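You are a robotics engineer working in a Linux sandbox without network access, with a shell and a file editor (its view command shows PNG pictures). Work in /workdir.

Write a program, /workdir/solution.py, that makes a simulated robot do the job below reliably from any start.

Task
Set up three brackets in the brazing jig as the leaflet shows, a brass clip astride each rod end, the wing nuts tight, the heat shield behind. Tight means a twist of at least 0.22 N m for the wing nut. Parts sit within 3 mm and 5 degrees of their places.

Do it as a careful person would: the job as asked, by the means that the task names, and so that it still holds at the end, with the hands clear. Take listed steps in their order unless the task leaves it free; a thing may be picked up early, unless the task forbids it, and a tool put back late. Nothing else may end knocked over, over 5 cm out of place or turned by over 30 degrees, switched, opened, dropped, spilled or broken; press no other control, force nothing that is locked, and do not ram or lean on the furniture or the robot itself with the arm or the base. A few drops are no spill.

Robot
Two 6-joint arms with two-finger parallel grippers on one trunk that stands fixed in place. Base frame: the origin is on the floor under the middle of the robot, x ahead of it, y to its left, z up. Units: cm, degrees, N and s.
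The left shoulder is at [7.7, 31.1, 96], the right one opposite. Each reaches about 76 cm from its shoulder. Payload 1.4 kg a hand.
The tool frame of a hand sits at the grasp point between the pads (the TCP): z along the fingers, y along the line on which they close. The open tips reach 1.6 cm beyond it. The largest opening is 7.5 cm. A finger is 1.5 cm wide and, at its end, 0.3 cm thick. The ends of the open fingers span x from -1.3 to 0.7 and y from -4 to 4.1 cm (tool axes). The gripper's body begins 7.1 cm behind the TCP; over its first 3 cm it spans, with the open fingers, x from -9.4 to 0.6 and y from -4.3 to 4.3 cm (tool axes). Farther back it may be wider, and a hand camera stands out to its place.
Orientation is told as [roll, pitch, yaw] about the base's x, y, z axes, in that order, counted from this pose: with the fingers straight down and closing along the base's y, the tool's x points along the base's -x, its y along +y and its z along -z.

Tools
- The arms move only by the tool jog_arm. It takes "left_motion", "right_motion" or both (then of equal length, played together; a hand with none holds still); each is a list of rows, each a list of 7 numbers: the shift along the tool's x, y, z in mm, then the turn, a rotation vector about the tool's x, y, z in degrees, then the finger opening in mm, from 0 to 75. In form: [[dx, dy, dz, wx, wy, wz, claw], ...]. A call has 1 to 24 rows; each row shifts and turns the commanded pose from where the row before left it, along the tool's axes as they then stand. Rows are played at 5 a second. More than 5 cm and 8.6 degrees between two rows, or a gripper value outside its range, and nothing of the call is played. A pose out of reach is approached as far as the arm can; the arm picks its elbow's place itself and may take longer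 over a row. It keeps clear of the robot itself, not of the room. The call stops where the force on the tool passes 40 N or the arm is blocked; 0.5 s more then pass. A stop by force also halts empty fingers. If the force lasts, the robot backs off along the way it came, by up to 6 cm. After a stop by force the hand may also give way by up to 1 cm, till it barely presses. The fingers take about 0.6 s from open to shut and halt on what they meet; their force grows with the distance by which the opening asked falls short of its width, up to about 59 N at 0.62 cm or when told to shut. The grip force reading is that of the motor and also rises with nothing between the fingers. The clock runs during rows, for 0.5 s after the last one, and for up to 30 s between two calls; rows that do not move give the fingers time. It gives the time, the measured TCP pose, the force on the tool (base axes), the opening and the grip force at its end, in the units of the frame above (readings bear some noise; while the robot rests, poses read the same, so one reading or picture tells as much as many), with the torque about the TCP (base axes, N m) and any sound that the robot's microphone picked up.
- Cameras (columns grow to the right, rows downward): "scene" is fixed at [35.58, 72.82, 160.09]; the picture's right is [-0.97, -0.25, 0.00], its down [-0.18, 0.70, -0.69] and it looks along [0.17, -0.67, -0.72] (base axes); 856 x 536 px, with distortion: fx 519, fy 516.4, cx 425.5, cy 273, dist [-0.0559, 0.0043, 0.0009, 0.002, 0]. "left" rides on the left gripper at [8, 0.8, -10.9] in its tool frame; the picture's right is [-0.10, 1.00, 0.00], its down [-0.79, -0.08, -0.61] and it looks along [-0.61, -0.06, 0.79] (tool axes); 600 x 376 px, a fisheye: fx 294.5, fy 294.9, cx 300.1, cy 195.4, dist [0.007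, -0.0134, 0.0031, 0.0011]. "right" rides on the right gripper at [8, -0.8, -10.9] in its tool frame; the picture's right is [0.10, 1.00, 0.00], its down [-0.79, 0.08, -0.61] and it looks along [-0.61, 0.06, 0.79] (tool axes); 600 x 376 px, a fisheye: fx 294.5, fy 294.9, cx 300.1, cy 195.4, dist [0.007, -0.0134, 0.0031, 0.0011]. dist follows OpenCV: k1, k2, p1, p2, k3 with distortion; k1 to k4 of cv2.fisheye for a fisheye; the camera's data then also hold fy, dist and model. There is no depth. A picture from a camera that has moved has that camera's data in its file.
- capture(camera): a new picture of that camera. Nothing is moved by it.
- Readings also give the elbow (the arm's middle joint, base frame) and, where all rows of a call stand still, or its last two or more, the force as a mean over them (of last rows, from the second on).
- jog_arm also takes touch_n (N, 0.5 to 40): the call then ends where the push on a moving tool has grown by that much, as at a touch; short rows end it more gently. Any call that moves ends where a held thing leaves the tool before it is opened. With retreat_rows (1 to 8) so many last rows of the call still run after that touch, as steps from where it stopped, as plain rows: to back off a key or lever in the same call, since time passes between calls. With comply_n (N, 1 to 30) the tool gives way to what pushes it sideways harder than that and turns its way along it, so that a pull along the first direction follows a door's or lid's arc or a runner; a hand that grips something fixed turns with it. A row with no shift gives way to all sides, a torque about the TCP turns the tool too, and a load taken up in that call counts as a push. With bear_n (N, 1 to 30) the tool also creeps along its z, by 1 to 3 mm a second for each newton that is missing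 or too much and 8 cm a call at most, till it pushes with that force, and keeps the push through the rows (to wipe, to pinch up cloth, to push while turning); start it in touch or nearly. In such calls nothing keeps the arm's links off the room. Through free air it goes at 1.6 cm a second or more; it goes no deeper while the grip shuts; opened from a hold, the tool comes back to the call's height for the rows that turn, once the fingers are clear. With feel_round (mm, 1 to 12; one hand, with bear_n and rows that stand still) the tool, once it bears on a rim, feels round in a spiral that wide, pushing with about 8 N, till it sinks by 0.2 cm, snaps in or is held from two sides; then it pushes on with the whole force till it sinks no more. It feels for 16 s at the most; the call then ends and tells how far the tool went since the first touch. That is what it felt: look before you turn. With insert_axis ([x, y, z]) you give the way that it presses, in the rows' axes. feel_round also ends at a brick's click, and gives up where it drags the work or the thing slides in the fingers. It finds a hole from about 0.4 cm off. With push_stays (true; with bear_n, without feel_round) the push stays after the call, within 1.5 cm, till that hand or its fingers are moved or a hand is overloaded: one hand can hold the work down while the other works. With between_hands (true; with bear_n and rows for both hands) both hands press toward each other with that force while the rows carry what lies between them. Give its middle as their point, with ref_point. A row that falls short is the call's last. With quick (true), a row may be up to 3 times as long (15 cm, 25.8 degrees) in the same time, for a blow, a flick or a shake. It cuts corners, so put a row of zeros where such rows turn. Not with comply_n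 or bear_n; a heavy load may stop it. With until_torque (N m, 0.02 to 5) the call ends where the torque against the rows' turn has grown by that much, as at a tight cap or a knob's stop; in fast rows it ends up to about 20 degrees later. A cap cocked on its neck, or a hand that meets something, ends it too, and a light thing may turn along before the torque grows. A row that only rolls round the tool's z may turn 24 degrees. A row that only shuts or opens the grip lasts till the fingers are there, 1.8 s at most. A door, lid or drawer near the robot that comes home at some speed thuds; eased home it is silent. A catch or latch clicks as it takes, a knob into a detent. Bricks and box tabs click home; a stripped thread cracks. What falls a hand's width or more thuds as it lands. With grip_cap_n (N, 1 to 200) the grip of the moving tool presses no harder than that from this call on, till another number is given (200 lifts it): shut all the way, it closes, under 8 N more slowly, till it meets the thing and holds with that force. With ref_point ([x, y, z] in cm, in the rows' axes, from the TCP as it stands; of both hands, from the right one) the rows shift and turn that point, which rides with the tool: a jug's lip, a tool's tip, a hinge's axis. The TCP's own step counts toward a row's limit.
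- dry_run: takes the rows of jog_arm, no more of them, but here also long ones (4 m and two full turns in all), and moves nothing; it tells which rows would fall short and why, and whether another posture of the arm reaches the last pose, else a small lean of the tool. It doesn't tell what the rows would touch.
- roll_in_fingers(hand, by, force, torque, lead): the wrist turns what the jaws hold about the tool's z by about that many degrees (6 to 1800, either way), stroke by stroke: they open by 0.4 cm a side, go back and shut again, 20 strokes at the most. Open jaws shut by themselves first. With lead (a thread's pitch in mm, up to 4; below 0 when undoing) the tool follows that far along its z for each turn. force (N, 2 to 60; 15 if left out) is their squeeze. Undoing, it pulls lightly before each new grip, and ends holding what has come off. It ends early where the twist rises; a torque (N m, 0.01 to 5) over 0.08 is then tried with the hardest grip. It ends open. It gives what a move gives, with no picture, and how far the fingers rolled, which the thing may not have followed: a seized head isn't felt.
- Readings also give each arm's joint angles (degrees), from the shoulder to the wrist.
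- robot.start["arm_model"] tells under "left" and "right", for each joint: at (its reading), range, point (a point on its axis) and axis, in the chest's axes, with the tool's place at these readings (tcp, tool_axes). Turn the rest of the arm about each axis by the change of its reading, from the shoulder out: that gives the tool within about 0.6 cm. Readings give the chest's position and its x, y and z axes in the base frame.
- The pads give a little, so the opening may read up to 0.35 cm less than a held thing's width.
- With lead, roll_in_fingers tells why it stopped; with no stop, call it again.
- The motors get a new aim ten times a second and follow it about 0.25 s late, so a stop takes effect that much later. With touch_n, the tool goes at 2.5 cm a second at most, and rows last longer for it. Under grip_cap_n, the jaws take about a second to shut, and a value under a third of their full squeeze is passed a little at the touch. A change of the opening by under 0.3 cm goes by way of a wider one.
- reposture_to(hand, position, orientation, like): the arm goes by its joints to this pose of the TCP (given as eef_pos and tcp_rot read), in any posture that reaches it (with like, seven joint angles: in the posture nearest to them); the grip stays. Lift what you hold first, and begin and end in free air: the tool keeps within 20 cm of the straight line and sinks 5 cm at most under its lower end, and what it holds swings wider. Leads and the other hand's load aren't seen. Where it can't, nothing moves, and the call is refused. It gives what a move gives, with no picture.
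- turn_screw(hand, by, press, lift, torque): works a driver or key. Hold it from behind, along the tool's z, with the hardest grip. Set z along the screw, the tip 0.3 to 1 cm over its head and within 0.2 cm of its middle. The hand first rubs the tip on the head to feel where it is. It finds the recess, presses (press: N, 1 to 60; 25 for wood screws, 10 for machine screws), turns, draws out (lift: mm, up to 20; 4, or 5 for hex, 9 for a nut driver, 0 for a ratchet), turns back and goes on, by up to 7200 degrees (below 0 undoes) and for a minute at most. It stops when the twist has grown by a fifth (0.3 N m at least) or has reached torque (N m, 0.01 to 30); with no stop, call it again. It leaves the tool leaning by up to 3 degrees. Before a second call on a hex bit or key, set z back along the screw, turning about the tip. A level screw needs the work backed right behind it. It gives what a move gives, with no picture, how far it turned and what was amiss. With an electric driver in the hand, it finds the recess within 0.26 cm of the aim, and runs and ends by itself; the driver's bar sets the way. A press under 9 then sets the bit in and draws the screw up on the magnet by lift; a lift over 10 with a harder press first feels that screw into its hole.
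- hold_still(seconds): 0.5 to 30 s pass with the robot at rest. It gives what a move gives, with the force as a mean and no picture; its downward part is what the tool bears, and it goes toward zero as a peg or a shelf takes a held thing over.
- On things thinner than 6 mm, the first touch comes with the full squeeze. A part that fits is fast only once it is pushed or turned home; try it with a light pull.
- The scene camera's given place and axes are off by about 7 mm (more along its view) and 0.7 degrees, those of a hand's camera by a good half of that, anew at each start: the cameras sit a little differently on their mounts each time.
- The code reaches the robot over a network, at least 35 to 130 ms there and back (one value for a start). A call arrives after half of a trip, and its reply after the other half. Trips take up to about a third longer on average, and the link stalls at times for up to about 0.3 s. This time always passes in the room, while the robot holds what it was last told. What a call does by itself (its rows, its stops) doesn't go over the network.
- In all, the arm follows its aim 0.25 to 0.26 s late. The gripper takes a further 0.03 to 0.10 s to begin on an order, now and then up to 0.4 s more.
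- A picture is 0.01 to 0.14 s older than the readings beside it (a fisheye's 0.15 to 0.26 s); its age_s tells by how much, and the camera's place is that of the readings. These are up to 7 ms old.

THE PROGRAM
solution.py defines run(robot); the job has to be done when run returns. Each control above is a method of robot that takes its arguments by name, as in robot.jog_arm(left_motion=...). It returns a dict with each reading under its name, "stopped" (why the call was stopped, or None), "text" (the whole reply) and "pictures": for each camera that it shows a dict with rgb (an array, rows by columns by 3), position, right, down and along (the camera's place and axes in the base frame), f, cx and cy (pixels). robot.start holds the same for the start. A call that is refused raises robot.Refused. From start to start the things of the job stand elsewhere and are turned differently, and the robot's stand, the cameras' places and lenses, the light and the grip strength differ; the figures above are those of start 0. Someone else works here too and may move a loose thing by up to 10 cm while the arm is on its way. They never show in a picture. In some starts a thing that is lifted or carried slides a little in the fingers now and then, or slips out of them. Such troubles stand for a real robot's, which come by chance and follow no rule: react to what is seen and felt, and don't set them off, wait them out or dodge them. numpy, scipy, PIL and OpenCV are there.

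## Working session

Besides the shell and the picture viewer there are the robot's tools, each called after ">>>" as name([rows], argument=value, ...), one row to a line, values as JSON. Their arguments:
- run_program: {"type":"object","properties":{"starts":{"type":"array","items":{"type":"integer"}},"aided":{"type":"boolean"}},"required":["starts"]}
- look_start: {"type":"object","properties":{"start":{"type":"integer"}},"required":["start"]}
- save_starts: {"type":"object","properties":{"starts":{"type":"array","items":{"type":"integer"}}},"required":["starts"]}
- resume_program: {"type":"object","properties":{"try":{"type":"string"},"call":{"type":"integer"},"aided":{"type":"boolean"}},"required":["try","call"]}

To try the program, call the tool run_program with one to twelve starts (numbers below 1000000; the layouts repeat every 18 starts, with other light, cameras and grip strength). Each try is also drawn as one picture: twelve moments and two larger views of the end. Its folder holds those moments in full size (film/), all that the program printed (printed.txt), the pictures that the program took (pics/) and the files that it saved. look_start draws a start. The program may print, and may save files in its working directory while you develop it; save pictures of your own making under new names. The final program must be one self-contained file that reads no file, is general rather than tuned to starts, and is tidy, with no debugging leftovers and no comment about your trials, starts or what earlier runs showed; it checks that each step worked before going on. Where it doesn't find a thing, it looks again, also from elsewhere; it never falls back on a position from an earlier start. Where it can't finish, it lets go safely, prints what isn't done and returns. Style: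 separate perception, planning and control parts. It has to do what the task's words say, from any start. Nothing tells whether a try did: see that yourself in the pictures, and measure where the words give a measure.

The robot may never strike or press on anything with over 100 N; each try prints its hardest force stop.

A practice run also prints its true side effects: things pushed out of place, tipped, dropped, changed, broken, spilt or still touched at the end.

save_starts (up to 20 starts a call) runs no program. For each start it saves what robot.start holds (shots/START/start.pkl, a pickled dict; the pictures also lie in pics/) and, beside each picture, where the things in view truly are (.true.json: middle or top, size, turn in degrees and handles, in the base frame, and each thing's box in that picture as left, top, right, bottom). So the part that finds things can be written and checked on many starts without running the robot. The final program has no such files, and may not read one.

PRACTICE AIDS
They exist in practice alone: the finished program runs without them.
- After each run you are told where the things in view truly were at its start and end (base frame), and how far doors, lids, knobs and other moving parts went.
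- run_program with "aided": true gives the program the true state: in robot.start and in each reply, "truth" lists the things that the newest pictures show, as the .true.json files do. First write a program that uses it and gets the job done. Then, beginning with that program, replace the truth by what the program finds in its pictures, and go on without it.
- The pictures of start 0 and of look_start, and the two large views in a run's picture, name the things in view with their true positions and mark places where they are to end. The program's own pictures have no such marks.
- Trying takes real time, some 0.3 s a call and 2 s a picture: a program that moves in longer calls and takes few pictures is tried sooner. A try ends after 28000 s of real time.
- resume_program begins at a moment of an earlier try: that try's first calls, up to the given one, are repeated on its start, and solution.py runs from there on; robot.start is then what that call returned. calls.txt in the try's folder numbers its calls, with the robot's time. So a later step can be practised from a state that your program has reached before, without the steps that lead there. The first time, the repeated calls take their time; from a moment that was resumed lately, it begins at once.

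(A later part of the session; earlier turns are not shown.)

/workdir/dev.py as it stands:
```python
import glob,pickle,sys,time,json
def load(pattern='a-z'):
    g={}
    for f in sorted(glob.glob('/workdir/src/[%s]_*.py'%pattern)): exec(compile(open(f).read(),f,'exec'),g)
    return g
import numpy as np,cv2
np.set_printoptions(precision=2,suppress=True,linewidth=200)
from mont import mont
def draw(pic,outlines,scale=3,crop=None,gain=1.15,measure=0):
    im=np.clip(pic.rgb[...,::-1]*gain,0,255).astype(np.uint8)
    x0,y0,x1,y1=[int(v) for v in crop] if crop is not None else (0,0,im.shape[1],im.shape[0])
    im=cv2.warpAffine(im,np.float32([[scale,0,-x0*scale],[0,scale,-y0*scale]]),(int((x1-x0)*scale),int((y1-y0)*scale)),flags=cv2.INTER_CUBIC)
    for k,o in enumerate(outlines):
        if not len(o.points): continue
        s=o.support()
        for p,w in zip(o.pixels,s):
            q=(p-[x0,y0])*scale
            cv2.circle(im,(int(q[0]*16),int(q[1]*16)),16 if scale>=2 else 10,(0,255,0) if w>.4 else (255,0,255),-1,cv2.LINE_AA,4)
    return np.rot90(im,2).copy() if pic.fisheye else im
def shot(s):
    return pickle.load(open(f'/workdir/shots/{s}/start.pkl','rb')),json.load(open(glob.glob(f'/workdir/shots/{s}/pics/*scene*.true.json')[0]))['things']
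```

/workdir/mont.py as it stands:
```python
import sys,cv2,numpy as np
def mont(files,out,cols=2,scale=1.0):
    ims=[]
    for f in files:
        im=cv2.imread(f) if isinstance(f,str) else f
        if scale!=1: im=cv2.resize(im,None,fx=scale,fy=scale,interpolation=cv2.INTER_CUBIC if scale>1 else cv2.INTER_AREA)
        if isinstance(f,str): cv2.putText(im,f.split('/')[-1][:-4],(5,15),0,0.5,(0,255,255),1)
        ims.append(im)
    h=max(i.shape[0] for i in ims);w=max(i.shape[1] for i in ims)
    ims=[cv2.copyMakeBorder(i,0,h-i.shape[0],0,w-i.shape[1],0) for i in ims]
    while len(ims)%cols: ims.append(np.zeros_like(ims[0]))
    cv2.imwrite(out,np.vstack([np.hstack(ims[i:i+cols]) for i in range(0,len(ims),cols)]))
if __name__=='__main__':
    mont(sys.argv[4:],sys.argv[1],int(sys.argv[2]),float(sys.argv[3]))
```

```bash
cd /workdir && cat src/e_world.py src/f_planning.py src/g_control.py
```

```text
# =============================================================================
# Perception: the things on the table
# =============================================================================

class Terrain:
    """The height of the highest body over each spot of the table."""

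    CELL = 0.1
    FIRST, COUNT = np.array([100, -800]), np.array([900, 1600])

    def __init__(self, bodies, below=None):
        self.heights = np.full(self.COUNT, TABLE, np.float32) if below is None else below.heights.copy()
        for shape, where in bodies:
            for cells, _, top in shape.columns(where, self.CELL):
                index = self.index(cells)
                self.heights[index] = np.maximum(self.heights[index], top)
        self._widened = {0: self.heights}

    def index(self, cells):
        return tuple(np.moveaxis(np.clip(cells - self.FIRST, 0, self.COUNT - 1), -1, 0))

    def at(self, points, margin=0.0):
        """The greatest height within a margin of each point."""
        cells = round(margin / self.CELL)
        if cells not in self._widened:
            disc = cv2.getStructuringElement(cv2.MORPH_ELLIPSE if cells < 6 else cv2.MORPH_RECT, (2 * cells + 1,) * 2)
            self._widened[cells] = cv2.dilate(self.heights, disc)
        return self._widened[cells][self.index(np.rint(points[..., :2] / self.CELL).astype(int))]

    def rest(self, shape, where):
        """The pose in which a body comes to lie when it is let down from a pose."""
        for _ in range(3):
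            points, middle = shape.underside(where, 0.1 if shape.radius < 4 else 0.2), carry(where, shape.middle)
            arms = np.c_[np.ones(len(points)), points[:, :2] - middle[:2]]
            lift, along_x, along_y = linprog((1, 0, 0), -arms, points[:, 2] - self.at(points),
                                             bounds=[(None, None), (-0.2, 0.2), (-0.2, 0.2)]).x
            lean = step_pose(np.r_[0, 0, 0, np.degrees([along_y, -along_x, 0])])[:3, :3]
            where = shifted(turned(where, lean, middle), lift * Z)
            if math.hypot(along_x, along_y) < 0.02:
                break
        return where


def reddish(colours):
    red, green, blue = np.moveaxis(colours, -1, 0)
    return (red > 1.9 * green) & (red > 1.9 * blue) & (red > 30)


class View:
    """A picture and the frame of the camera that took it."""

    def __init__(self, data, camera, hand=None):
        self.picture, self.camera, self.hand = Picture(data), camera, hand

    def hand_bodies(self):
        return hand_bodies(self.hand.tool.pose, self.hand.opening) if self.hand else []

    def pixels(self, points):
        """Where points of the base frame show, and whether they are in the picture."""
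        ahead = carry(inverse(self.camera.pose), points)
        pixels = self.picture.pixels(ahead)
        return pixels, self.picture.covers(pixels) & (ahead[..., 2] > 1)

    def range_to(self, point):
        return float(np.linalg.norm(self.camera.pose[:3, 3] - point))


class World:
    """Everything that has been found, kept up to date from pictures."""

    LEVEL = spread_of((3.0, 3.0, 0.02), (0.05, 0.05, 5.0))

    def __init__(self, start):
        self.belief = Belief()
        self.floor = Frame(self.belief, None, np.eye(4), spread_of(0, 0))
        self.hands = {side: Hand(self.belief, self.floor, side, start) for side in SHOULDERS}
        told = Picture(start["pictures"]["scene"]).told
        self.scene = Frame(self.belief, self.floor, told, spread_of((0.5, 0.5, 1.0), 0.5))
        self.things = []

    def all(self, *kinds):
        return [thing for thing in self.things if thing.kind in kinds]

    @property
    def jig(self):
        return self.all("jig")[0]

    def add(self, kind, where, spread, parent=None):
        parent = parent or self.floor
        self.things.append(Thing(self.belief, parent, kind, inverse(parent.pose) @ where, spread))
        return self.things[-1]

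    def terrain(self, without=()):
        lying = [thing for thing in self.things if thing not in without and not self.is_held(thing)]
        return Terrain([thing.body for thing in lying])

    def is_held(self, thing):
        return any(thing.parent is hand.tool for hand in self.hands.values())

    # ---- following what is known ----

    def screens(self, view, centre, radius, without=()):
        """The bodies that may hide something in a ball from a camera."""
        eye = view.camera.pose[:3, 3]
        ray, found = unit(centre - eye), view.hand_bodies()
        for thing in self.things:
            offset = thing.centre - eye
            along = np.clip(offset @ ray, 0, view.range_to(centre))
            if thing not in without and np.linalg.norm(offset - along * ray) < radius + thing.shape.radius:
                found.append(thing.body)
        return found

    def fit(self, view, where, bodies, spread, without=(), guesses=3):
        """Fit bodies that belong to a pose, given the covariance of that pose against the camera."""
        shape, first = bodies[0]
        screens = self.screens(view, carry(first, shape.middle), shape.radius, without)
        back = inverse(where)
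        return best_fit(view.picture, back @ view.camera.pose, [(s, back @ w) for s, w in bodies],
                        [(s, back @ w) for s, w in screens], spread, guesses)

    def take_fit(self, view, frame, where, fit):
        seen = inverse(view.camera.pose) @ where @ fit.motion @ fit.anchor
        self.belief.learn(frame, fit.anchor, view.camera, seen, fit.information, fit.pull)

    def follow(self, view, thing, enough=0.45):
        """Correct the belief by where a view shows a thing. Gives the support, or None if it is out of view."""
        group = [thing] + [other for other in self.things if other.seat is not None and other.parent is thing]
        fit = self.fit(view, thing.pose, [member.body for member in group], thing.spread(view.camera), group, 5)
        if fit is not None and fit.merit > enough:
            self.take_fit(view, thing, thing.pose, fit)
        return fit and fit.merit

    def follow_fingers(self, view):
        """Correct the camera's place on the hand by where it sees the fingers."""
        tool = view.hand.tool
        held = [(thing.shape, thing.local) for thing in self.things if thing.parent is tool]
        *fingers, palm = hand_bodies(np.eye(4), view.hand.opening)
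        fit = best_fit(view.picture, view.camera.local, fingers, held + [palm], tool.spread(view.camera), 5)
        if fit is not None and fit.merit > 0.4:
            self.take_fit(view, tool, tool.pose, fit)
        return fit and fit.merit

    def follow_fixtures(self, view):
        """Correct the belief by the jig and the boards, the nearest first."""
        fixtures = self.all("jig", "sheet board", "rod board")
        return [self.follow(view, thing, 0.4) for thing in sorted(fixtures, key=lambda t: view.range_to(t.centre))]

    # ---- finding what is not known ----

    def find_fixture(self, view, kind, height, xs, ys, yaws):
        """Find the jig or a board anywhere in a region of the table."""
        shape, tile, best = SHAPES[kind], 12.0, []
        shifts = grid((tile / 2, tile / 2, 0), 0.5)
        for x, y, yaw in itertools.product(np.arange(*xs, tile) + tile / 2, np.arange(*ys, tile) + tile / 2, yaws):
            where = flat_pose(x, y, height, yaw)
            outline = Outline(view.picture, view.camera.pose, [(shape, where)], [t.body for t in self.things])
            if outline.size > 30:
                scores = outline.match(shifts, 2.0)
                best.append((scores.max(), shifted(where, shifts[scores.argmax()])))
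        found = []
        for _, where in sorted(best, key=lambda pair: -pair[0])[:6]:
            spread = spread_of((0.5, 0.5, 0.02), (0.05, 0.05, 1.5)) + self.blur_at(view, where)
            found.append((self.fit(view, where, [(shape, where)], spread), where))
        fit, where = max(found, key=lambda pair: pair[0].merit, default=(None, None))
        if fit is not None and fit.merit > 0.3:
            thing = self.add(kind, where, spread_of((3.0, 3.0, 0.02), (0.05, 0.05, 5.0 if len(yaws) > 1 else 0.3)))
            self.take_fit(view, thing, where, fit)
        return fit and fit.merit

    def blur_at(self, view, where):
        """How unsure it is where a camera shows a pose of the base frame."""
        back = adjoint(inverse(where))
        return back @ self.floor.spread(view.camera) @ back.T

    def candidates(self, view, kind, terrain, middle, spans, attitudes, raised=0.0):
        """Poses in a region at which a part of a kind matches the picture's edges best."""
        shape, found = SHAPES[kind], []
        tile = min(5.0, 2 * max(spans))
        tiles = grid((*np.maximum(np.array(spans) - tile / 2, 0), 0), tile) + (*middle[:2], 0)
        for spot in tiles:
            spot[2] = terrain.at(spot) + raised
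            cell = view.range_to(spot) / view.picture.focal[0]
            blur = 1.0 if shape.radius < 12 * cell else 2.0
            shifts = grid((tile / 2, tile / 2, 0), max(1.2 * blur * cell, shape.radius / 20))
            tops = spot + shifts
            tops[:, 2] = terrain.at(tops) + raised + min(shape.middle[2], 0.7)
            pixels, shown = view.pixels(tops)
            if kind == "strap":
                shown &= reddish(view.picture.sample(cv2.dilate(view.picture.smooth, None), pixels[None])[0])
            if not shown.any():
                continue
            shifts = shifts[shown]
            for index, attitude in enumerate(attitudes):
                period = KINDS[kind][1] if index == 0 else 360
                for yaw in np.arange(0, period, np.clip(60 / shape.radius, 6, 20)):
                    where = pose(turn=rot(Z, yaw) @ attitude)
                    feet = carry(where, shape.samples[0][::max(1, len(shape.samples[0]) // 40)])
                    where[:3, 3] = spot - (*carry(where, shape.middle)[:2], feet[:, 2].min())
                    outline = Outline(view.picture, view.camera.pose, [(shape, where)])
                    if outline.size > 4:
                        feet = feet + where[:3, 3] + shifts[:, None] * (1, 1, 0)
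                        shifts[:, 2] = (terrain.at(feet) - feet[..., 2]).max(1) + raised
                        scores = outline.match(shifts, blur, 40)
                        found.append((scores.max(), index, shifted(where, shifts[scores.argmax()])))
        return sorted(found, key=lambda row: -row[0])


# =============================================================================
# Planning: where the parts belong, how to hold them and which way to go
# =============================================================================

def seats(kind):
    """The places of a kind of part in the jig's frame, the farthest from its board first."""
    if kind == "shield":
        return [flat_pose(FORK_X, 0, 0)]
    spots = {"sheet": [(-6.19, -0.07, 0.77)], "rod": [(-0.11, 0, 0.98)], "strap": [(0, 0, 1.19)], "nut": [(0, 0, 2.57)],
             "clip": [(-5.0, -2.42, 0.98), (-5.0, 2.42, 0.98)]}[kind]
    stations = STATIONS[::-1] if kind in ("sheet", "clip") else STATIONS
    return [flat_pose(x, station + y, z) for station in stations for x, y, z in spots]


def like_poses(kind, where):
    """The poses in which a part sits just as well."""
    step = 10 if kind == "nut" else KINDS[kind][1]
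    return [where @ flat_pose(0, 0, 0, yaw) for yaw in range(0, 360, step)]


# Two opposite faces of a part: their normal, distance, extent along the part and in height, how far
# above the part's bottom the finger tips may end, and what is lost by choosing them.
Pinch = collections.namedtuple("Pinch", "axis width along heights depths cost")
PINCHES = {
    "sheet": [Pinch(X, 4.82, (-3.1, 4.9), (0, 0.2), (-0.45, 0.02), 0)],
    "rod": [Pinch(Y, 5.44, (-5.8, 3.1), (0.25, 0.35), (-0.35, 0.05), 0)],
    "clip": [Pinch(Y, 1.0, (-0.6, 0.6), (0, 0.7), (0.12,), 0), Pinch(X, 1.2, (-0.5, 0.5), (0, 0.82), (0.12,), 1.0)],
    "strap": [Pinch(Y, 6.38, (-1, 1), (0, 1.38), (0.25,), 0),
              Pinch(X, 2.0, (-3.19, 3.19), (0.39, 1.38), (0.25, 0.6), 0.3)],
    "nut": [Pinch(Y, 1.7, (-0.02, 0.02), (0, 1.03), (0.15,), 0), Pinch(X, 3.82, (-0.19, 0.19), (1.19, 1.76), (0.7,), 1.5)],
}
PAD = np.array([(0.58, 0, 1.6), (-0.79, 0, 1.6), (-4.54, 0, -4.3), (0.7, 0, -4.3)])
SPARE = 0.55
Grasp = collections.namedtuple("Grasp", "tool width cost")


def hand_points():
    """Points on a finger, and on the palm and the camera with its stalk."""
    edges = FINGERS[1].samples[0]
    cells = np.round(edges / np.where(edges[:, 2:] > 0.3, 0.28, 0.9)).astype(int)
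    finger = np.r_[FINGERS[1].pieces[0][3], edges[np.unique(cells, axis=0, return_index=True)[1]]]
    palm = np.r_[box(np.linspace(-9.4, 0.9, 6), np.linspace(-4.6, 4.6, 5), (-6.8,)), box((-9.4, 0.9), (-6, 0, 6), (-10, -14))]
    camera = np.array([8.0, 0.0, -10.9]) + 2.0 * unit(grid((1, 1, 1), 1)) * (1, 1.4, 1)
    return finger, np.r_[palm, camera, box((2, 4, 6), (0,), (-11.5,))]


FINGER_POINTS, BODY_POINTS = hand_points()


def finger_points(openings):
    """Points on both fingers for one opening or many."""
    points = FINGER_POINTS + np.asarray(openings)[..., None, None] / 2 * Y
    return np.concatenate([points, points * (1, -1, 1)], -2)


def carry_all(tools, points):
    return points @ tools[:, :3, :3].transpose(0, 2, 1) + tools[:, None, :3, 3]


def grasps_of(kind, up=Z):
    """Ways to hold a part that lies with the given direction of its own frame up."""
    shape, found = SHAPES[kind], []
    for pinch, sign in itertools.product(PINCHES[kind], (1, -1)):
        if abs(pinch.axis @ up) > 0.3:
            continue
        upward = unit(up - pinch.axis * (pinch.axis @ up))
        axes = np.array([np.cross(sign * pinch.axis, upward), sign * pinch.axis, upward]).T
        spans = box(np.linspace(*pinch.along, 2 + round(np.ptp(pinch.along) / 0.08)), (0,), np.linspace(*pinch.heights, 9))
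        face = (spans[:, :1] * (X + Y - pinch.axis) + spans[:, 2:] * Z) @ axes
        bottom, middle = (shape.corners @ upward).min(), shape.middle @ axes[:, 0]
        ahead = np.arange(face[:, 0].min() - 0.6, face[:, 0].max() + 0.6, 0.1)
        for tilt, depth in itertools.product(range(-20, 56, 5), pinch.depths):
            pad = PAD @ leaning(0, tilt).T
            lowest = pad[pad[:, 2].argmin()]
            places = box(ahead, (0,), (bottom + depth,)) - lowest
            sides = unit(np.cross(np.roll(pad, -1, 0) - pad, Y))
            sides *= np.sign(((pad.mean(0) - pad) * sides).sum(1))[:, None]
            inset = ((face - places[:, None]) @ sides.T - (pad * sides).sum(1)).min(2)
            cover = np.clip(inset / 0.25, 0, 1) + 1e-9
            centre = cover @ face / cover.sum(1)[:, None]
            width = np.sqrt((cover * ((face - centre[:, None]) ** 2).sum(2)).sum(1) / cover.sum(1))
            firm = np.minimum(width, 0.45) * cover.max(1) + 1e-6
            costs = pinch.cost + (0.15 + 0.07 * np.abs(centre[:, 0] - middle)) / firm + 0.3 * ((tilt - 25) / 30) ** 2
            bins = np.round((centre[:, 0] - middle) / 1.2)
            for index in (np.where(bins == which, costs, np.inf).argmin() for which in np.unique(bins)):
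                if costs[index] < 8:
                    found.append(Grasp(pose(axes @ places[index], axes @ leaning(0, tilt)), pinch.width, costs[index]))
    return found


def opening_for(width):
    return np.minimum(np.asarray(width) + 2 * SPARE, 7.5)


def tool_costs(hand, terrain, tools, widths, openings):
    """How awkward each tool pose is for an arm that comes from above; infinite where it cannot be."""
    room = hand.readings_for(tools)[1]
    costs = np.full(len(tools), np.inf)
    near = np.flatnonzero((room > 2) & (tools[:, 2, 2] < -0.5))
    for rows in np.array_split(near, 1 + len(near) // 2000):
        above = tools[rows].copy()
        above[:, 2, 3] += 2.5
        spare = np.minimum(room[rows], hand.readings_for(above)[1] + 2)
        body = carry_all(tools[rows], BODY_POINTS)
        clear = (body[..., 2] - terrain.at(body, 1.2)).min(1)
        good = (spare > 2) & (clear > 0.4) & (body[..., 0].min(1) > NEAREST)
        rows, spare, clear = rows[good], spare[good], clear[good]
        fingers = carry_all(tools[rows], np.concatenate([finger_points(widths[rows]), finger_points(openings[rows])], 1))
        tight, loose = ((fingers[..., 2] - terrain.at(fingers, margin)).min(1) for margin in (0.1, 0.4))
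        costs[rows] = np.where(tight < 0, np.inf, 2.0 * (loose < 0) + 2.0 * np.maximum(1 - spare / 14, 0) ** 2
                               + np.maximum(1.4 - clear, 0))
    return costs


def slants(kind):
    """Turns (about the upright, then about the hand's way ahead) by which a hand may be off square at a part."""
    if kind != "sheet":
        return [(0, 0)]
    return [(0, 0)] + [(sign * skew, 0) for skew in (10, 20, 30, 38) for sign in (1, -1)]


def slanted(tool, skew, roll):
    pivot = carry(tool, PAD[0])
    return turned(turned(tool, rot(unit(np.cross(tool[:3, 1], Z)), roll), pivot), rot(Z, skew), pivot)


Leg = collections.namedtuple("Leg", "side grasp tool opening goal cost")


class Carrier:
    """Finds how to bring a part to its seat, if need be by way of other spots and the other arm."""

    LEG_COST = 6.0

    def __init__(self, world, thing):
        self.world, self.thing = world, thing
        self.terrain = world.terrain(without=[thing])

    def rests(self):
        """Poses in which the part can be put down meanwhile."""
        world, kind = self.world, self.thing.kind
        if kind in ("sheet", "rod"):
            taken = [thing.seat for thing in world.all(kind)]
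            return [world.jig.pose @ seat for index, seat in enumerate(seats(kind)) if index not in taken]
        low, high = self.thing.shape.corners.min(0) - 0.5, self.thing.shape.corners.max(0) + 0.5
        footprint = box(np.linspace(low[0], high[0], 9), np.linspace(low[1], high[1], 9), (0,))
        spots = [carry(world.jig.pose, box((-1.5, 1.5), (-5.75, 5.75, -15.3, 15.3), (0,)))]
        spots += [carry(board.pose, box((-9, -5, -1, 3), (-8, 0, 8), (0,))) for board in world.all("sheet board", "rod board")]
        poses = [flat_pose(*spot, yaw) for spot in np.concatenate(spots) for yaw in range(0, 360, 20)]
        return [where for where in poses
                if np.abs(self.terrain.at(carry(where, footprint), 0.3) - where[2, 3]).max() < 0.15]

    def costs(self, hand, poses, grasps):
        """For each pose of the part and each grasp, the cost of the hand being there."""
        tools = np.array(poses)[:, None] @ np.array([grasp.tool for grasp in grasps])
        widths = np.tile([grasp.width for grasp in grasps], len(poses))
        return tool_costs(hand, self.terrain, tools.reshape(-1, 4, 4), widths, opening_for(widths)).reshape(len(poses), -1)

    def pick_costs(self, hand, grasps):
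        """For each grasp the cost of taking the part as it lies, with the tool's pose and opening for that."""
        thing, options = self.thing, []
        widths = np.array([grasp.width for grasp in grasps])
        for skew, roll in slants(thing.kind):
            tools = np.array([slanted(thing.pose @ grasp.tool, skew, roll) for grasp in grasps])
            openings = opening_for(widths / math.cos(math.radians(skew)) + abs(math.tan(math.radians(skew))))
            costs = tool_costs(hand, self.terrain, tools, widths, openings) + (skew != 0) + (skew / 15) ** 2
            options.append((costs, tools, openings))
        costs, tools, openings = (np.array(column) for column in zip(*options))
        best = costs.argmin(0), np.arange(len(grasps))
        return costs[best], tools[best], openings[best]

    def plan(self, seat, relays):
        """The first leg of the cheapest way to a seat, or None."""
        thing, hands = self.thing, self.world.hands
        grasps = grasps_of(thing.kind)
        if tilt_of(thing.pose) > 15:
            grasps = grasps + grasps_of(thing.kind, thing.pose[2, :3])
        goals = like_poses(thing.kind, seat)
        poses = goals + (self.rests() if relays else [])
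        own = np.array([grasp.cost for grasp in grasps]) + self.LEG_COST
        there = np.array([self.costs(hand, poses, grasps) for hand in hands.values()])
        to_go = np.r_[np.zeros(len(goals)), np.full(len(poses) - len(goals), np.inf)]
        for _ in range(2):
            onward = (there + to_go[:, None]).min(1) + own
            to_go = np.minimum(to_go, (there + onward[:, None]).min((0, 2)))
        legs = []
        for (side, hand), costs in zip(hands.items(), there):
            picks, tools, openings = self.pick_costs(hand, grasps)
            totals = costs + to_go[:, None] + own + picks
            goal, grasp = np.unravel_index(totals.argmin(), totals.shape)
            legs.append(Leg(side, grasps[grasp], tools[grasp], openings[grasp], poses[goal], totals.min()))
        best = min(legs, key=lambda leg: leg.cost)
        return best if np.isfinite(best.cost) else None


def raised(hand, joints, level):
    """Joint angles that hold the tool straight above its place at a height, or drawn in if that is too far."""
    tool = hand.tool_at(joints)
    rise = level - tool[2, 3]
    inward = unit((hand.base.pose[:3, 3] - tool[:3, 3]) * (1, 1, 0))
    for draw in (0, 0.15, 0.3, 0.5, 0.8) if rise > 0 else ():
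        found, room = hand.readings_for(shifted(tool, rise * (Z + draw * inward)))
        if room > 1:
            return found
    return joints - (0, max(rise, 0) * 1.3, 0, 0, 0, 0)


def route(hand, terrain, start, goal, points):
    """Two poses of the arm between which it can swing from above one place to above another."""
    heights = [hand.tool_at(joints)[2, 3] for joints in (start, goal)]
    for level in np.arange(min(heights), 125, 2.5):
        first, last = (raised(hand, joints, level) for joints in (start, goal))
        count = 2 + round(np.abs(last - first).max() / 3)
        swept = carry_all(np.array([hand.tool_at(joints) for joints in np.linspace(first, last, count)]), points)
        if (swept[..., 2] - terrain.at(swept, 2.5)).min() > 2.0:
            break
    return first, last


# =============================================================================
# Control: moving an arm by its joints, and looking
# =============================================================================

class Arm:
    """Drives one arm. Its aim is kept as joint angles, since friction makes each joint trail on its own."""

    LAG = np.array([0.06, 0.25, 0.12, 0.68, 0.58, 0.65])
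    FAST, SLOW = 1.0, 0.25

    def __init__(self, robot, world, side):
        self.robot, self.world, self.side = robot, world, side
        self.hand = world.hands[side]
        self.aim, self.claw, self.reply = None, 7.5, None

    @property
    def readings(self):
        return self.hand.joints.readings

    @property
    def tool(self):
        return self.hand.tool.pose

    def take(self, reply):
        self.reply = reply
        for hand in self.world.hands.values():
            hand.take(reply)

    def reposture(self, joints):
        """Go straight to some joint angles; this also tells what the aim is."""
        tool = tool_pose(joints)
        angles = Rotation.from_matrix(tool[:3, :3] @ DOWN.T).as_euler("xyz", degrees=True)
        self.take(self.robot.reposture_to(hand=self.side, position=(tool[:3, 3] + SHOULDERS[self.side]).tolist(),
                                          orientation=angles.tolist()))
        self.aim = np.array(joints, float)

    def play(self, aims, claw=None, **options):
        """Play one row for each aim."""
        self.claw = self.claw if claw is None else float(np.clip(claw, 0, 7.5))
        tools = [tool_pose(aim) for aim in [self.aim, *aims]]
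        rows = [[*(pose_step(inverse(a) @ b) * (10, 10, 10, 1, 1, 1)).tolist(), 10 * self.claw]
                for a, b in zip(tools, tools[1:])]
        for first in range(0, len(rows), 24):
            self.take(self.robot.jog_arm(**{self.side + "_motion": rows[first:first + 24]}, **options))
            if self.reply["stopped"]:
                self.reposture(self.readings)
                return False
        self.aim = np.array(aims[-1], float)
        return True

    def glide(self, legs, claw=None, rest=0):
        """Pass through (joint angles, speed) legs, easing in and out."""
        aims, last = [self.aim], self.aim
        for goal, speed in legs:
            tools = [tool_pose(last + (goal - last) * share) for share in np.linspace(0, 1, 7)]
            pace = max(max(distance(a, b) / 4.6, angle_between(a, b) / 8.0) for a, b in zip(tools, tools[1:]))
            count = max(1, math.ceil(6 * pace / speed))
            aims += [last + (goal - last) * (k + 1) / count for k in range(count)]
            last = goal
        ease = 4 if np.abs(np.diff(aims, axis=0)).max() > 1.5 else 2
        aims = np.array([aims[0]] * (ease - 1) + aims + [aims[-1]] * (ease - 1))
        aims = [aims[k:k + ease].mean(0) for k in range(1, len(aims) - ease + 1)]
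        return self.play(aims + aims[-1:] * rest, claw)

    def wait(self, seconds=0.5):
        self.take(self.robot.hold_still(seconds=seconds))

    def view(self):
        return View(self.robot.capture(camera=self.side)["pictures"][self.side], self.hand.camera, self.hand)
```

```bash
cd /workdir && cat sim0.py x1.py; ls runs; cat t5.py
```

```text
from dev import *
globals().update(load('a-f'))
JIG=pickle.load(open('jigs.pkl','rb'));JIG[6]=np.array([55,5.5,81.2])
K={'sheet offcut':'sheet','brass clip':'clip','heat shield':'shield','bent rod':'rod','clamp strap':'strap'}
def world(n):
    st,tr=shot(n);W=World(st);S=spread_of(.01,.01)
    W.add('jig',pose(JIG[n]),S)
    sh=[x for x in tr if x['name']=='heat shield'][0];B=flat_pose(*sh['centre'][:2],BOARD,sh['yaw']+90)@pose((-13,0,0));W.add('sheet board',B,S)
    rods=[x for x in tr if x['name']=='bent rod'];R=flat_pose(*rods[1]['centre'][:2],BOARD,rods[1]['yaw']+92)@pose((-7.4,0,0));W.add('rod board',R,S)
    for t in tr:
        k=K.get(t['name'])
        if k in(None,'clip'): continue
        p=flat_pose(*t['centre'][:2],t['foot_top_z'][0],t['yaw']+90)
        if k=='strap' and t['tilt']:
            if t['tilt']==90: p=p@pose((-.69,0,1),rot(Y,90))
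            else: p=W.terrain().rest(SHAPES[k],shifted(p,Z))
        W.add(k,p,S)
        if k=='sheet': W.add('pedestal',p,S)
    for x in(-11,-3.5,4):
        for y in(-4.2,-9): W.add('clip',B@flat_pose(x,y,0,x*.9+7),S)
    for y,a in((7.5,0),(0,20),(-7.5,40)): W.add('nut',R@flat_pose(-12.5,y,0,a+90),S)
    return W
if __name__=='__main__':
  for n in map(int,sys.argv[1:]):
    W=world(n);t0=time.time();out=[]
    for kind in('sheet','rod','clip','strap','nut'):
        txt=kind+':'
        for i,seat in enumerate(seats(kind)):
            seat=W.jig.pose@seat
            free=[t for t in W.all(kind) if t.seat is None]
            if not free: break
            for th in sorted(free,key=lambda t:t.centre[0]):
              s=''
              for k in range(4):
                c=Carrier(W,th);leg=c.plan(seat,False)
                if leg is None or leg.cost>12: leg=c.plan(seat,True)
                if leg is None: s+='X';break
                g=inverse(th.pose)@leg.tool;skew=angle_between(g,leg.grasp.tool)
                s+='%s%.0f'%(leg.side[0],180-tilt_of(leg.tool))+('s%.0f'%skew if skew>1 else '')+('/%.0f'%leg.cost if k==0 else '')
                th.local=leg.goal
                if distance(leg.goal,seat)<.1: th.seat=i;break
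              txt+=' '+s
              if th.seat is not None: break
        out.append(txt)
    print(n,JIG[n][:2],' | '.join(out),'%.0fs'%(time.time()-t0),flush=True)
def main(robot):
    W=World(robot.start);A={s:Arm(robot,W,s) for s in SHOULDERS}
    for s,a in A.items():
        g=1 if s=='left' else -1
        a.reposture(np.array([15*g,-25,100,75,0,0.]))
    v=View(robot.capture(camera='scene')['pictures']['scene'],W.scene)
    print(W.find_fixture(v,'jig',JIG_TOP,(40,64),(-18,18),[0]))
    a=A['left'];r=robot.dry_run(left_motion=[[0,0,0,0,0,0,75]]);print(list(r))
    def series(tag,n):
        for i in range(n):
            p=Picture(robot.capture(camera='left')['pictures']['left']).told
            note('ser',tag,p,a.aim)
    def goal(p,az,t): return solve_joints(pose(np.array(p)-SHOULDERS['left'],leaning(az,t)))[0]
    q=goal((56,6,90),-10,40);a.glide([(q,1.)]);note('q',a.readings-a.aim);series('glide',12)
    a.play([a.aim+[.2,.6,.8,1.5,1,1]]);note('q',a.readings-a.aim);series('step',12)
    rng=np.random.default_rng(0)
    for k in range(12):
        q0=goal((rng.uniform(48,58),rng.uniform(2,12),91),rng.uniform(-40,0),40);T=tool_pose(q0)
        a.glide([(q0,1.)]);q=solve_joints(shifted(T,-3*Z))[0];mode=k%3
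        s=np.sign(q-a.readings)*np.minimum(1,np.abs(q-a.readings)/.2)
        if mode==2:
            a.glide([(q,.2)]);amp=np.array([.15,.6,.6,1.3,1.1,1.2]);a.play([q+amp*f for f in(1,-.85,.7,-.55,.4,-.25,0,0)])
        else: a.glide([(q+s*a.LAG,.2 if mode else .06)])
        for i in range(6):
            e=q-a.readings;note('settle',k,mode,i,e,a.aim-a.readings,(tool_pose(a.readings)-tool_pose(q))[:3,3])
            if i==0: a.wait(.5);continue
            s=np.sign(e);d=a.aim-a.readings;big=np.abs(e)>[.05,.06,.09,.12,.25,.4]
            a.play([np.where(big,q+s*np.maximum(.8*a.LAG,s*d),a.aim)]*2)
002_start0
003_start8
004_start8
005_start3
005_start8
006_start0
006_start3
006_start5
006_start8
007_start0
007_start8
008_start3
008_start6
from dev import *
globals().update(load('a-f'))
ims=[]
for n in (3,8,0,5,10,12):
    st,tr=shot(n);pic=Picture(st['pictures']['scene'])
    for h in SHOULDERS:
        T=pose(st[h+'_eef_pos'],Rotation.from_euler('xyz',st[h+'_tcp_rot'],degrees=True).as_matrix()@DOWN)
        P=carry(inverse(pic.told)@T,np.r_[[[0,0,-8]],BODY_POINTS]);px=pic.pixels(P);c=px[0];r=20*pic.focal[0]/P[0,2]
        if not pic.covers(c,20): continue
        s=420/(2*r);im=draw(pic,[],s,(c[0]-r,c[1]-r,c[0]+r,c[1]+r),1.6)
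        cv2.line(im,(10,10),(10+int(s*5*pic.focal[0]/P[0,2]),10),(0,255,255),2)
        ims.append(im)
mont(ims[:12],'v/a.png',4)
```

View /workdir/start0/pics/000_scene.png

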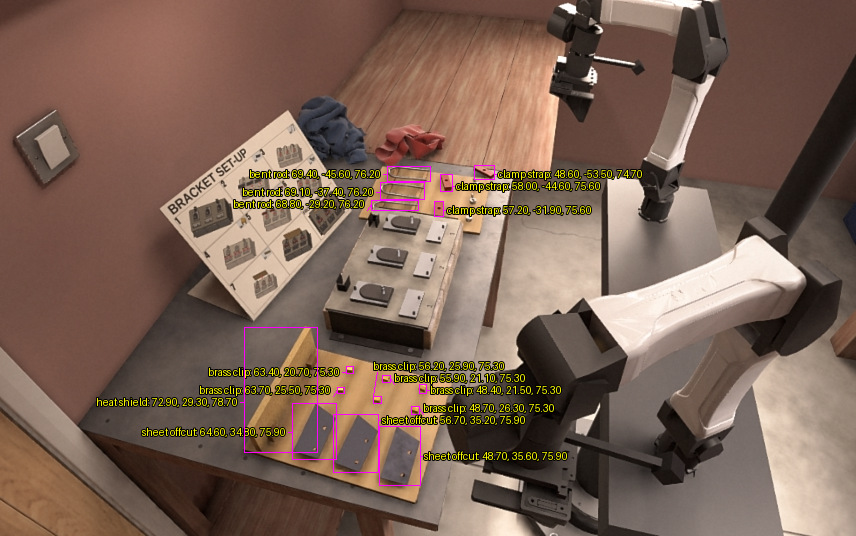

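```bash
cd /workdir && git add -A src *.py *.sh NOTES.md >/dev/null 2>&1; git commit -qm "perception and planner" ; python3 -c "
from dev import *
import collections
J=pickle.load(open('jigs.pkl','rb'))
c=collections.Counter()
for n in range(18):
    st,tr=shot(n)
    for t in tr: c[t['name']]+=1
    print(n,J[n][:2],[(t['centre'],t['yaw'],t['tilt']) for t in tr if t['name']=='clamp strap'])
print(c); print(tr[0])
"; cat leaf.py | head -20; head -c 1500 runs/008_start3/printed.txt; ls runs/008_start3
```

```text
0 [61.3  -3.15] [([57.2, -31.9, 75.6], -80.0, 0), ([58.0, -44.6, 75.6], 112.0, 0), ([48.6, -53.5, 74.7], 149.0, 0)]
1 [55.7   3.15] [([39.7, -1.5, 74.7], -59.0, 0), ([41.2, -44.0, 74.7], 161.0, 0), ([56.2, -45.7, 74.7], 96.0, 0)]
2 [46.6 -4.2] [([26.7, -35.3, 75.1], -91.0, 29), ([30.2, -52.8, 74.7], -33.0, 0), ([64.5, -31.9, 74.7], -54.0, 0)]
3 [50.1 -4.9] [([51.0, -56.6, 74.7], 161.0, 0), ([67.9, -18.8, 74.7], -6.0, 0), ([43.8, -50.2, 75.3], 90.0, 7)]
4 [ 55.35 -10.5 ] [([70.7, -25.9, 74.7], 86.0, 0), ([50.1, -42.8, 75.6], -4.0, 0), ([50.6, -47.7, 75.6], 157.0, 0)]
5 [58.85 -4.55] [([46.2, -55.5, 74.7], 110.0, 0), ([59.2, -56.5, 74.7], 0.0, 0), ([54.2, -37.1, 75.6], 119.0, 0)]
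6 [53.6 -9.8] [([48.2, -20.1, 75.6], 99.0, 0), ([39.7, -17.0, 75.1], 98.0, 33), ([49.4, -44.8, 74.7], -73.0, 0)]
7 [56.4  -4.55] [([70.5, -21.2, 74.7], 172.0, 0), ([43.9, -55.5, 74.7], -134.0, 0), ([51.5, -43.2, 75.6], -127.0, 0)]
8 [50.1 -4.9] [([45.3, -48.4, 75.6], 123.0, 0), ([36.8, -8.6, 74.7], -72.0, 0), ([43.1, -55.8, 74.7], -158.0, 0)]
9 [50.45 -6.65] [([36.7, -54.9, 74.7], -25.0, 0), ([44.4, -35.4, 75.6], -88.0, 0), ([67.4, -32.2, 75.0], -93.0, 90)]
10 [59.9  -5.95] [([43.0, -19.1, 74.7], 42.0, 0), ([48.3, -53.2, 75.2], 38.0, 10), ([56.8, -42.9, 75.6], 128.0, 0)]
11 [55.7  -0.35] [([54.0, -29.1, 75.6], -121.0, 0), ([41.8, -48.9, 74.7], 22.0, 0), ([53.3, -50.6, 74.7], 158.0, 0)]
12 [56.4 -1.4] [([40.7, -13.5, 74.7], -73.0, 0), ([49.9, -49.1, 74.7], 157.0, 0), ([39.2, -32.0, 75.1], -91.0, 30)]
13 [53.25  5.6 ] [([71.3, -11.7, 74.7], 57.0, 0), ([50.9, -43.7, 75.2], -80.0, 8), ([36.8, -40.9, 74.7], 100.0, 0)]
14 [61.65 -7.  ] [([44.1, -14.0, 74.7], -138.0, 0), ([46.2, -22.4, 74.7], 105.0, 0), ([52.0, -34.1, 75.6], -159.0, 0)]
15 [ 60.6 -11.9] [([48.2, -57.6, 74.7], -6.0, 0), ([54.0, -50.7, 75.6], 139.0, 0), ([45.5, -24.9, 74.7], -151.0, 0)]
16 [60.25 -4.55] [([44.2, -8.7, 74.7], -77.0, 0), ([78.6, -12.9, 74.7], -27.0, 0), ([46.2, -54.6, 74.7], -49.0, 0)]
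17 [56.75 10.15] [([41.3, -9.1, 74.7], -8.0, 0), ([50.8, -11.5, 75.5], 155.0, 2), ([50.7, -36.9, 75.2], 64.0, 9)]
Counter({'brass clip': 93, 'sheet offcut': 54, 'bent rod': 54, 'clamp strap': 54, 'heat shield': 18, 'wing nut': 12, 'rod board': 2, 'sheet board': 1})
{'name': 'sheet offcut', 'centre': [46.5, 50.7, 75.9], 'size': [9.8, 4.8, 0.2], 'yaw': -89.0, 'tilt': 0, 'foot_top_z': [75.8, 76.0], 'box': [298, 193, 336, 216]}
import pickle,cv2,numpy as np
from lib0 import *
from mont import mont
LOG=pickle.load(open('runs/004_start8/log.pkl','rb'));D={l[0]:l[2] for l in LOG}
def proj(p,P):
    c=(P-p['position'])@np.array([p['right'],p['down'],p['along']]).T
    r=np.hypot(c[...,0],c[...,1]);t=np.arctan2(r,c[...,2]);k=p['dist'];td=t*(1+k[0]*t**2+k[1]*t**4+k[2]*t**6+k[3]*t**8)
    return np.stack([p['f']*td*c[...,0]/r+p['cx'],p['fy']*td*c[...,1]/r+p['cy']],-1)
A=Rz(4.49)@Ry(28.86);o=np.array([67.03,22.56,74])
def rect(name,u,v,S=40,W=16,H=12):
    X,Y=np.meshgrid(-41*u+W/2-np.arange(W*S)/S,29.3*v+H/2-np.arange(H*S)/S)
    uv=proj(D[name],o+X[...,None]*A[:,1]+Y[...,None]*A[:,2]).astype(np.float32)
    return cv2.remap(D[name]['rgb'][...,::-1].copy(),uv[...,0],uv[...,1],cv2.INTER_LANCZOS4)
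if __name__=='__main__':
  mont([rect(n+'0',u,v) for n,u,v in[('p2',.5,.72),('p3',.82,.72),('p4',.18,.44),('p5',.5,.44),('p6',.82,.44),('above',.82,.15)]],'v/a.png',3)
0.7926078617525191
['stopped', 'text', 'every row is in reach', 'pictures']
real 155 cpu 3 calls 131
calls.txt
film
film.png
log.pkl
pics
printed.txt
solution.pybash: git: command not found
```

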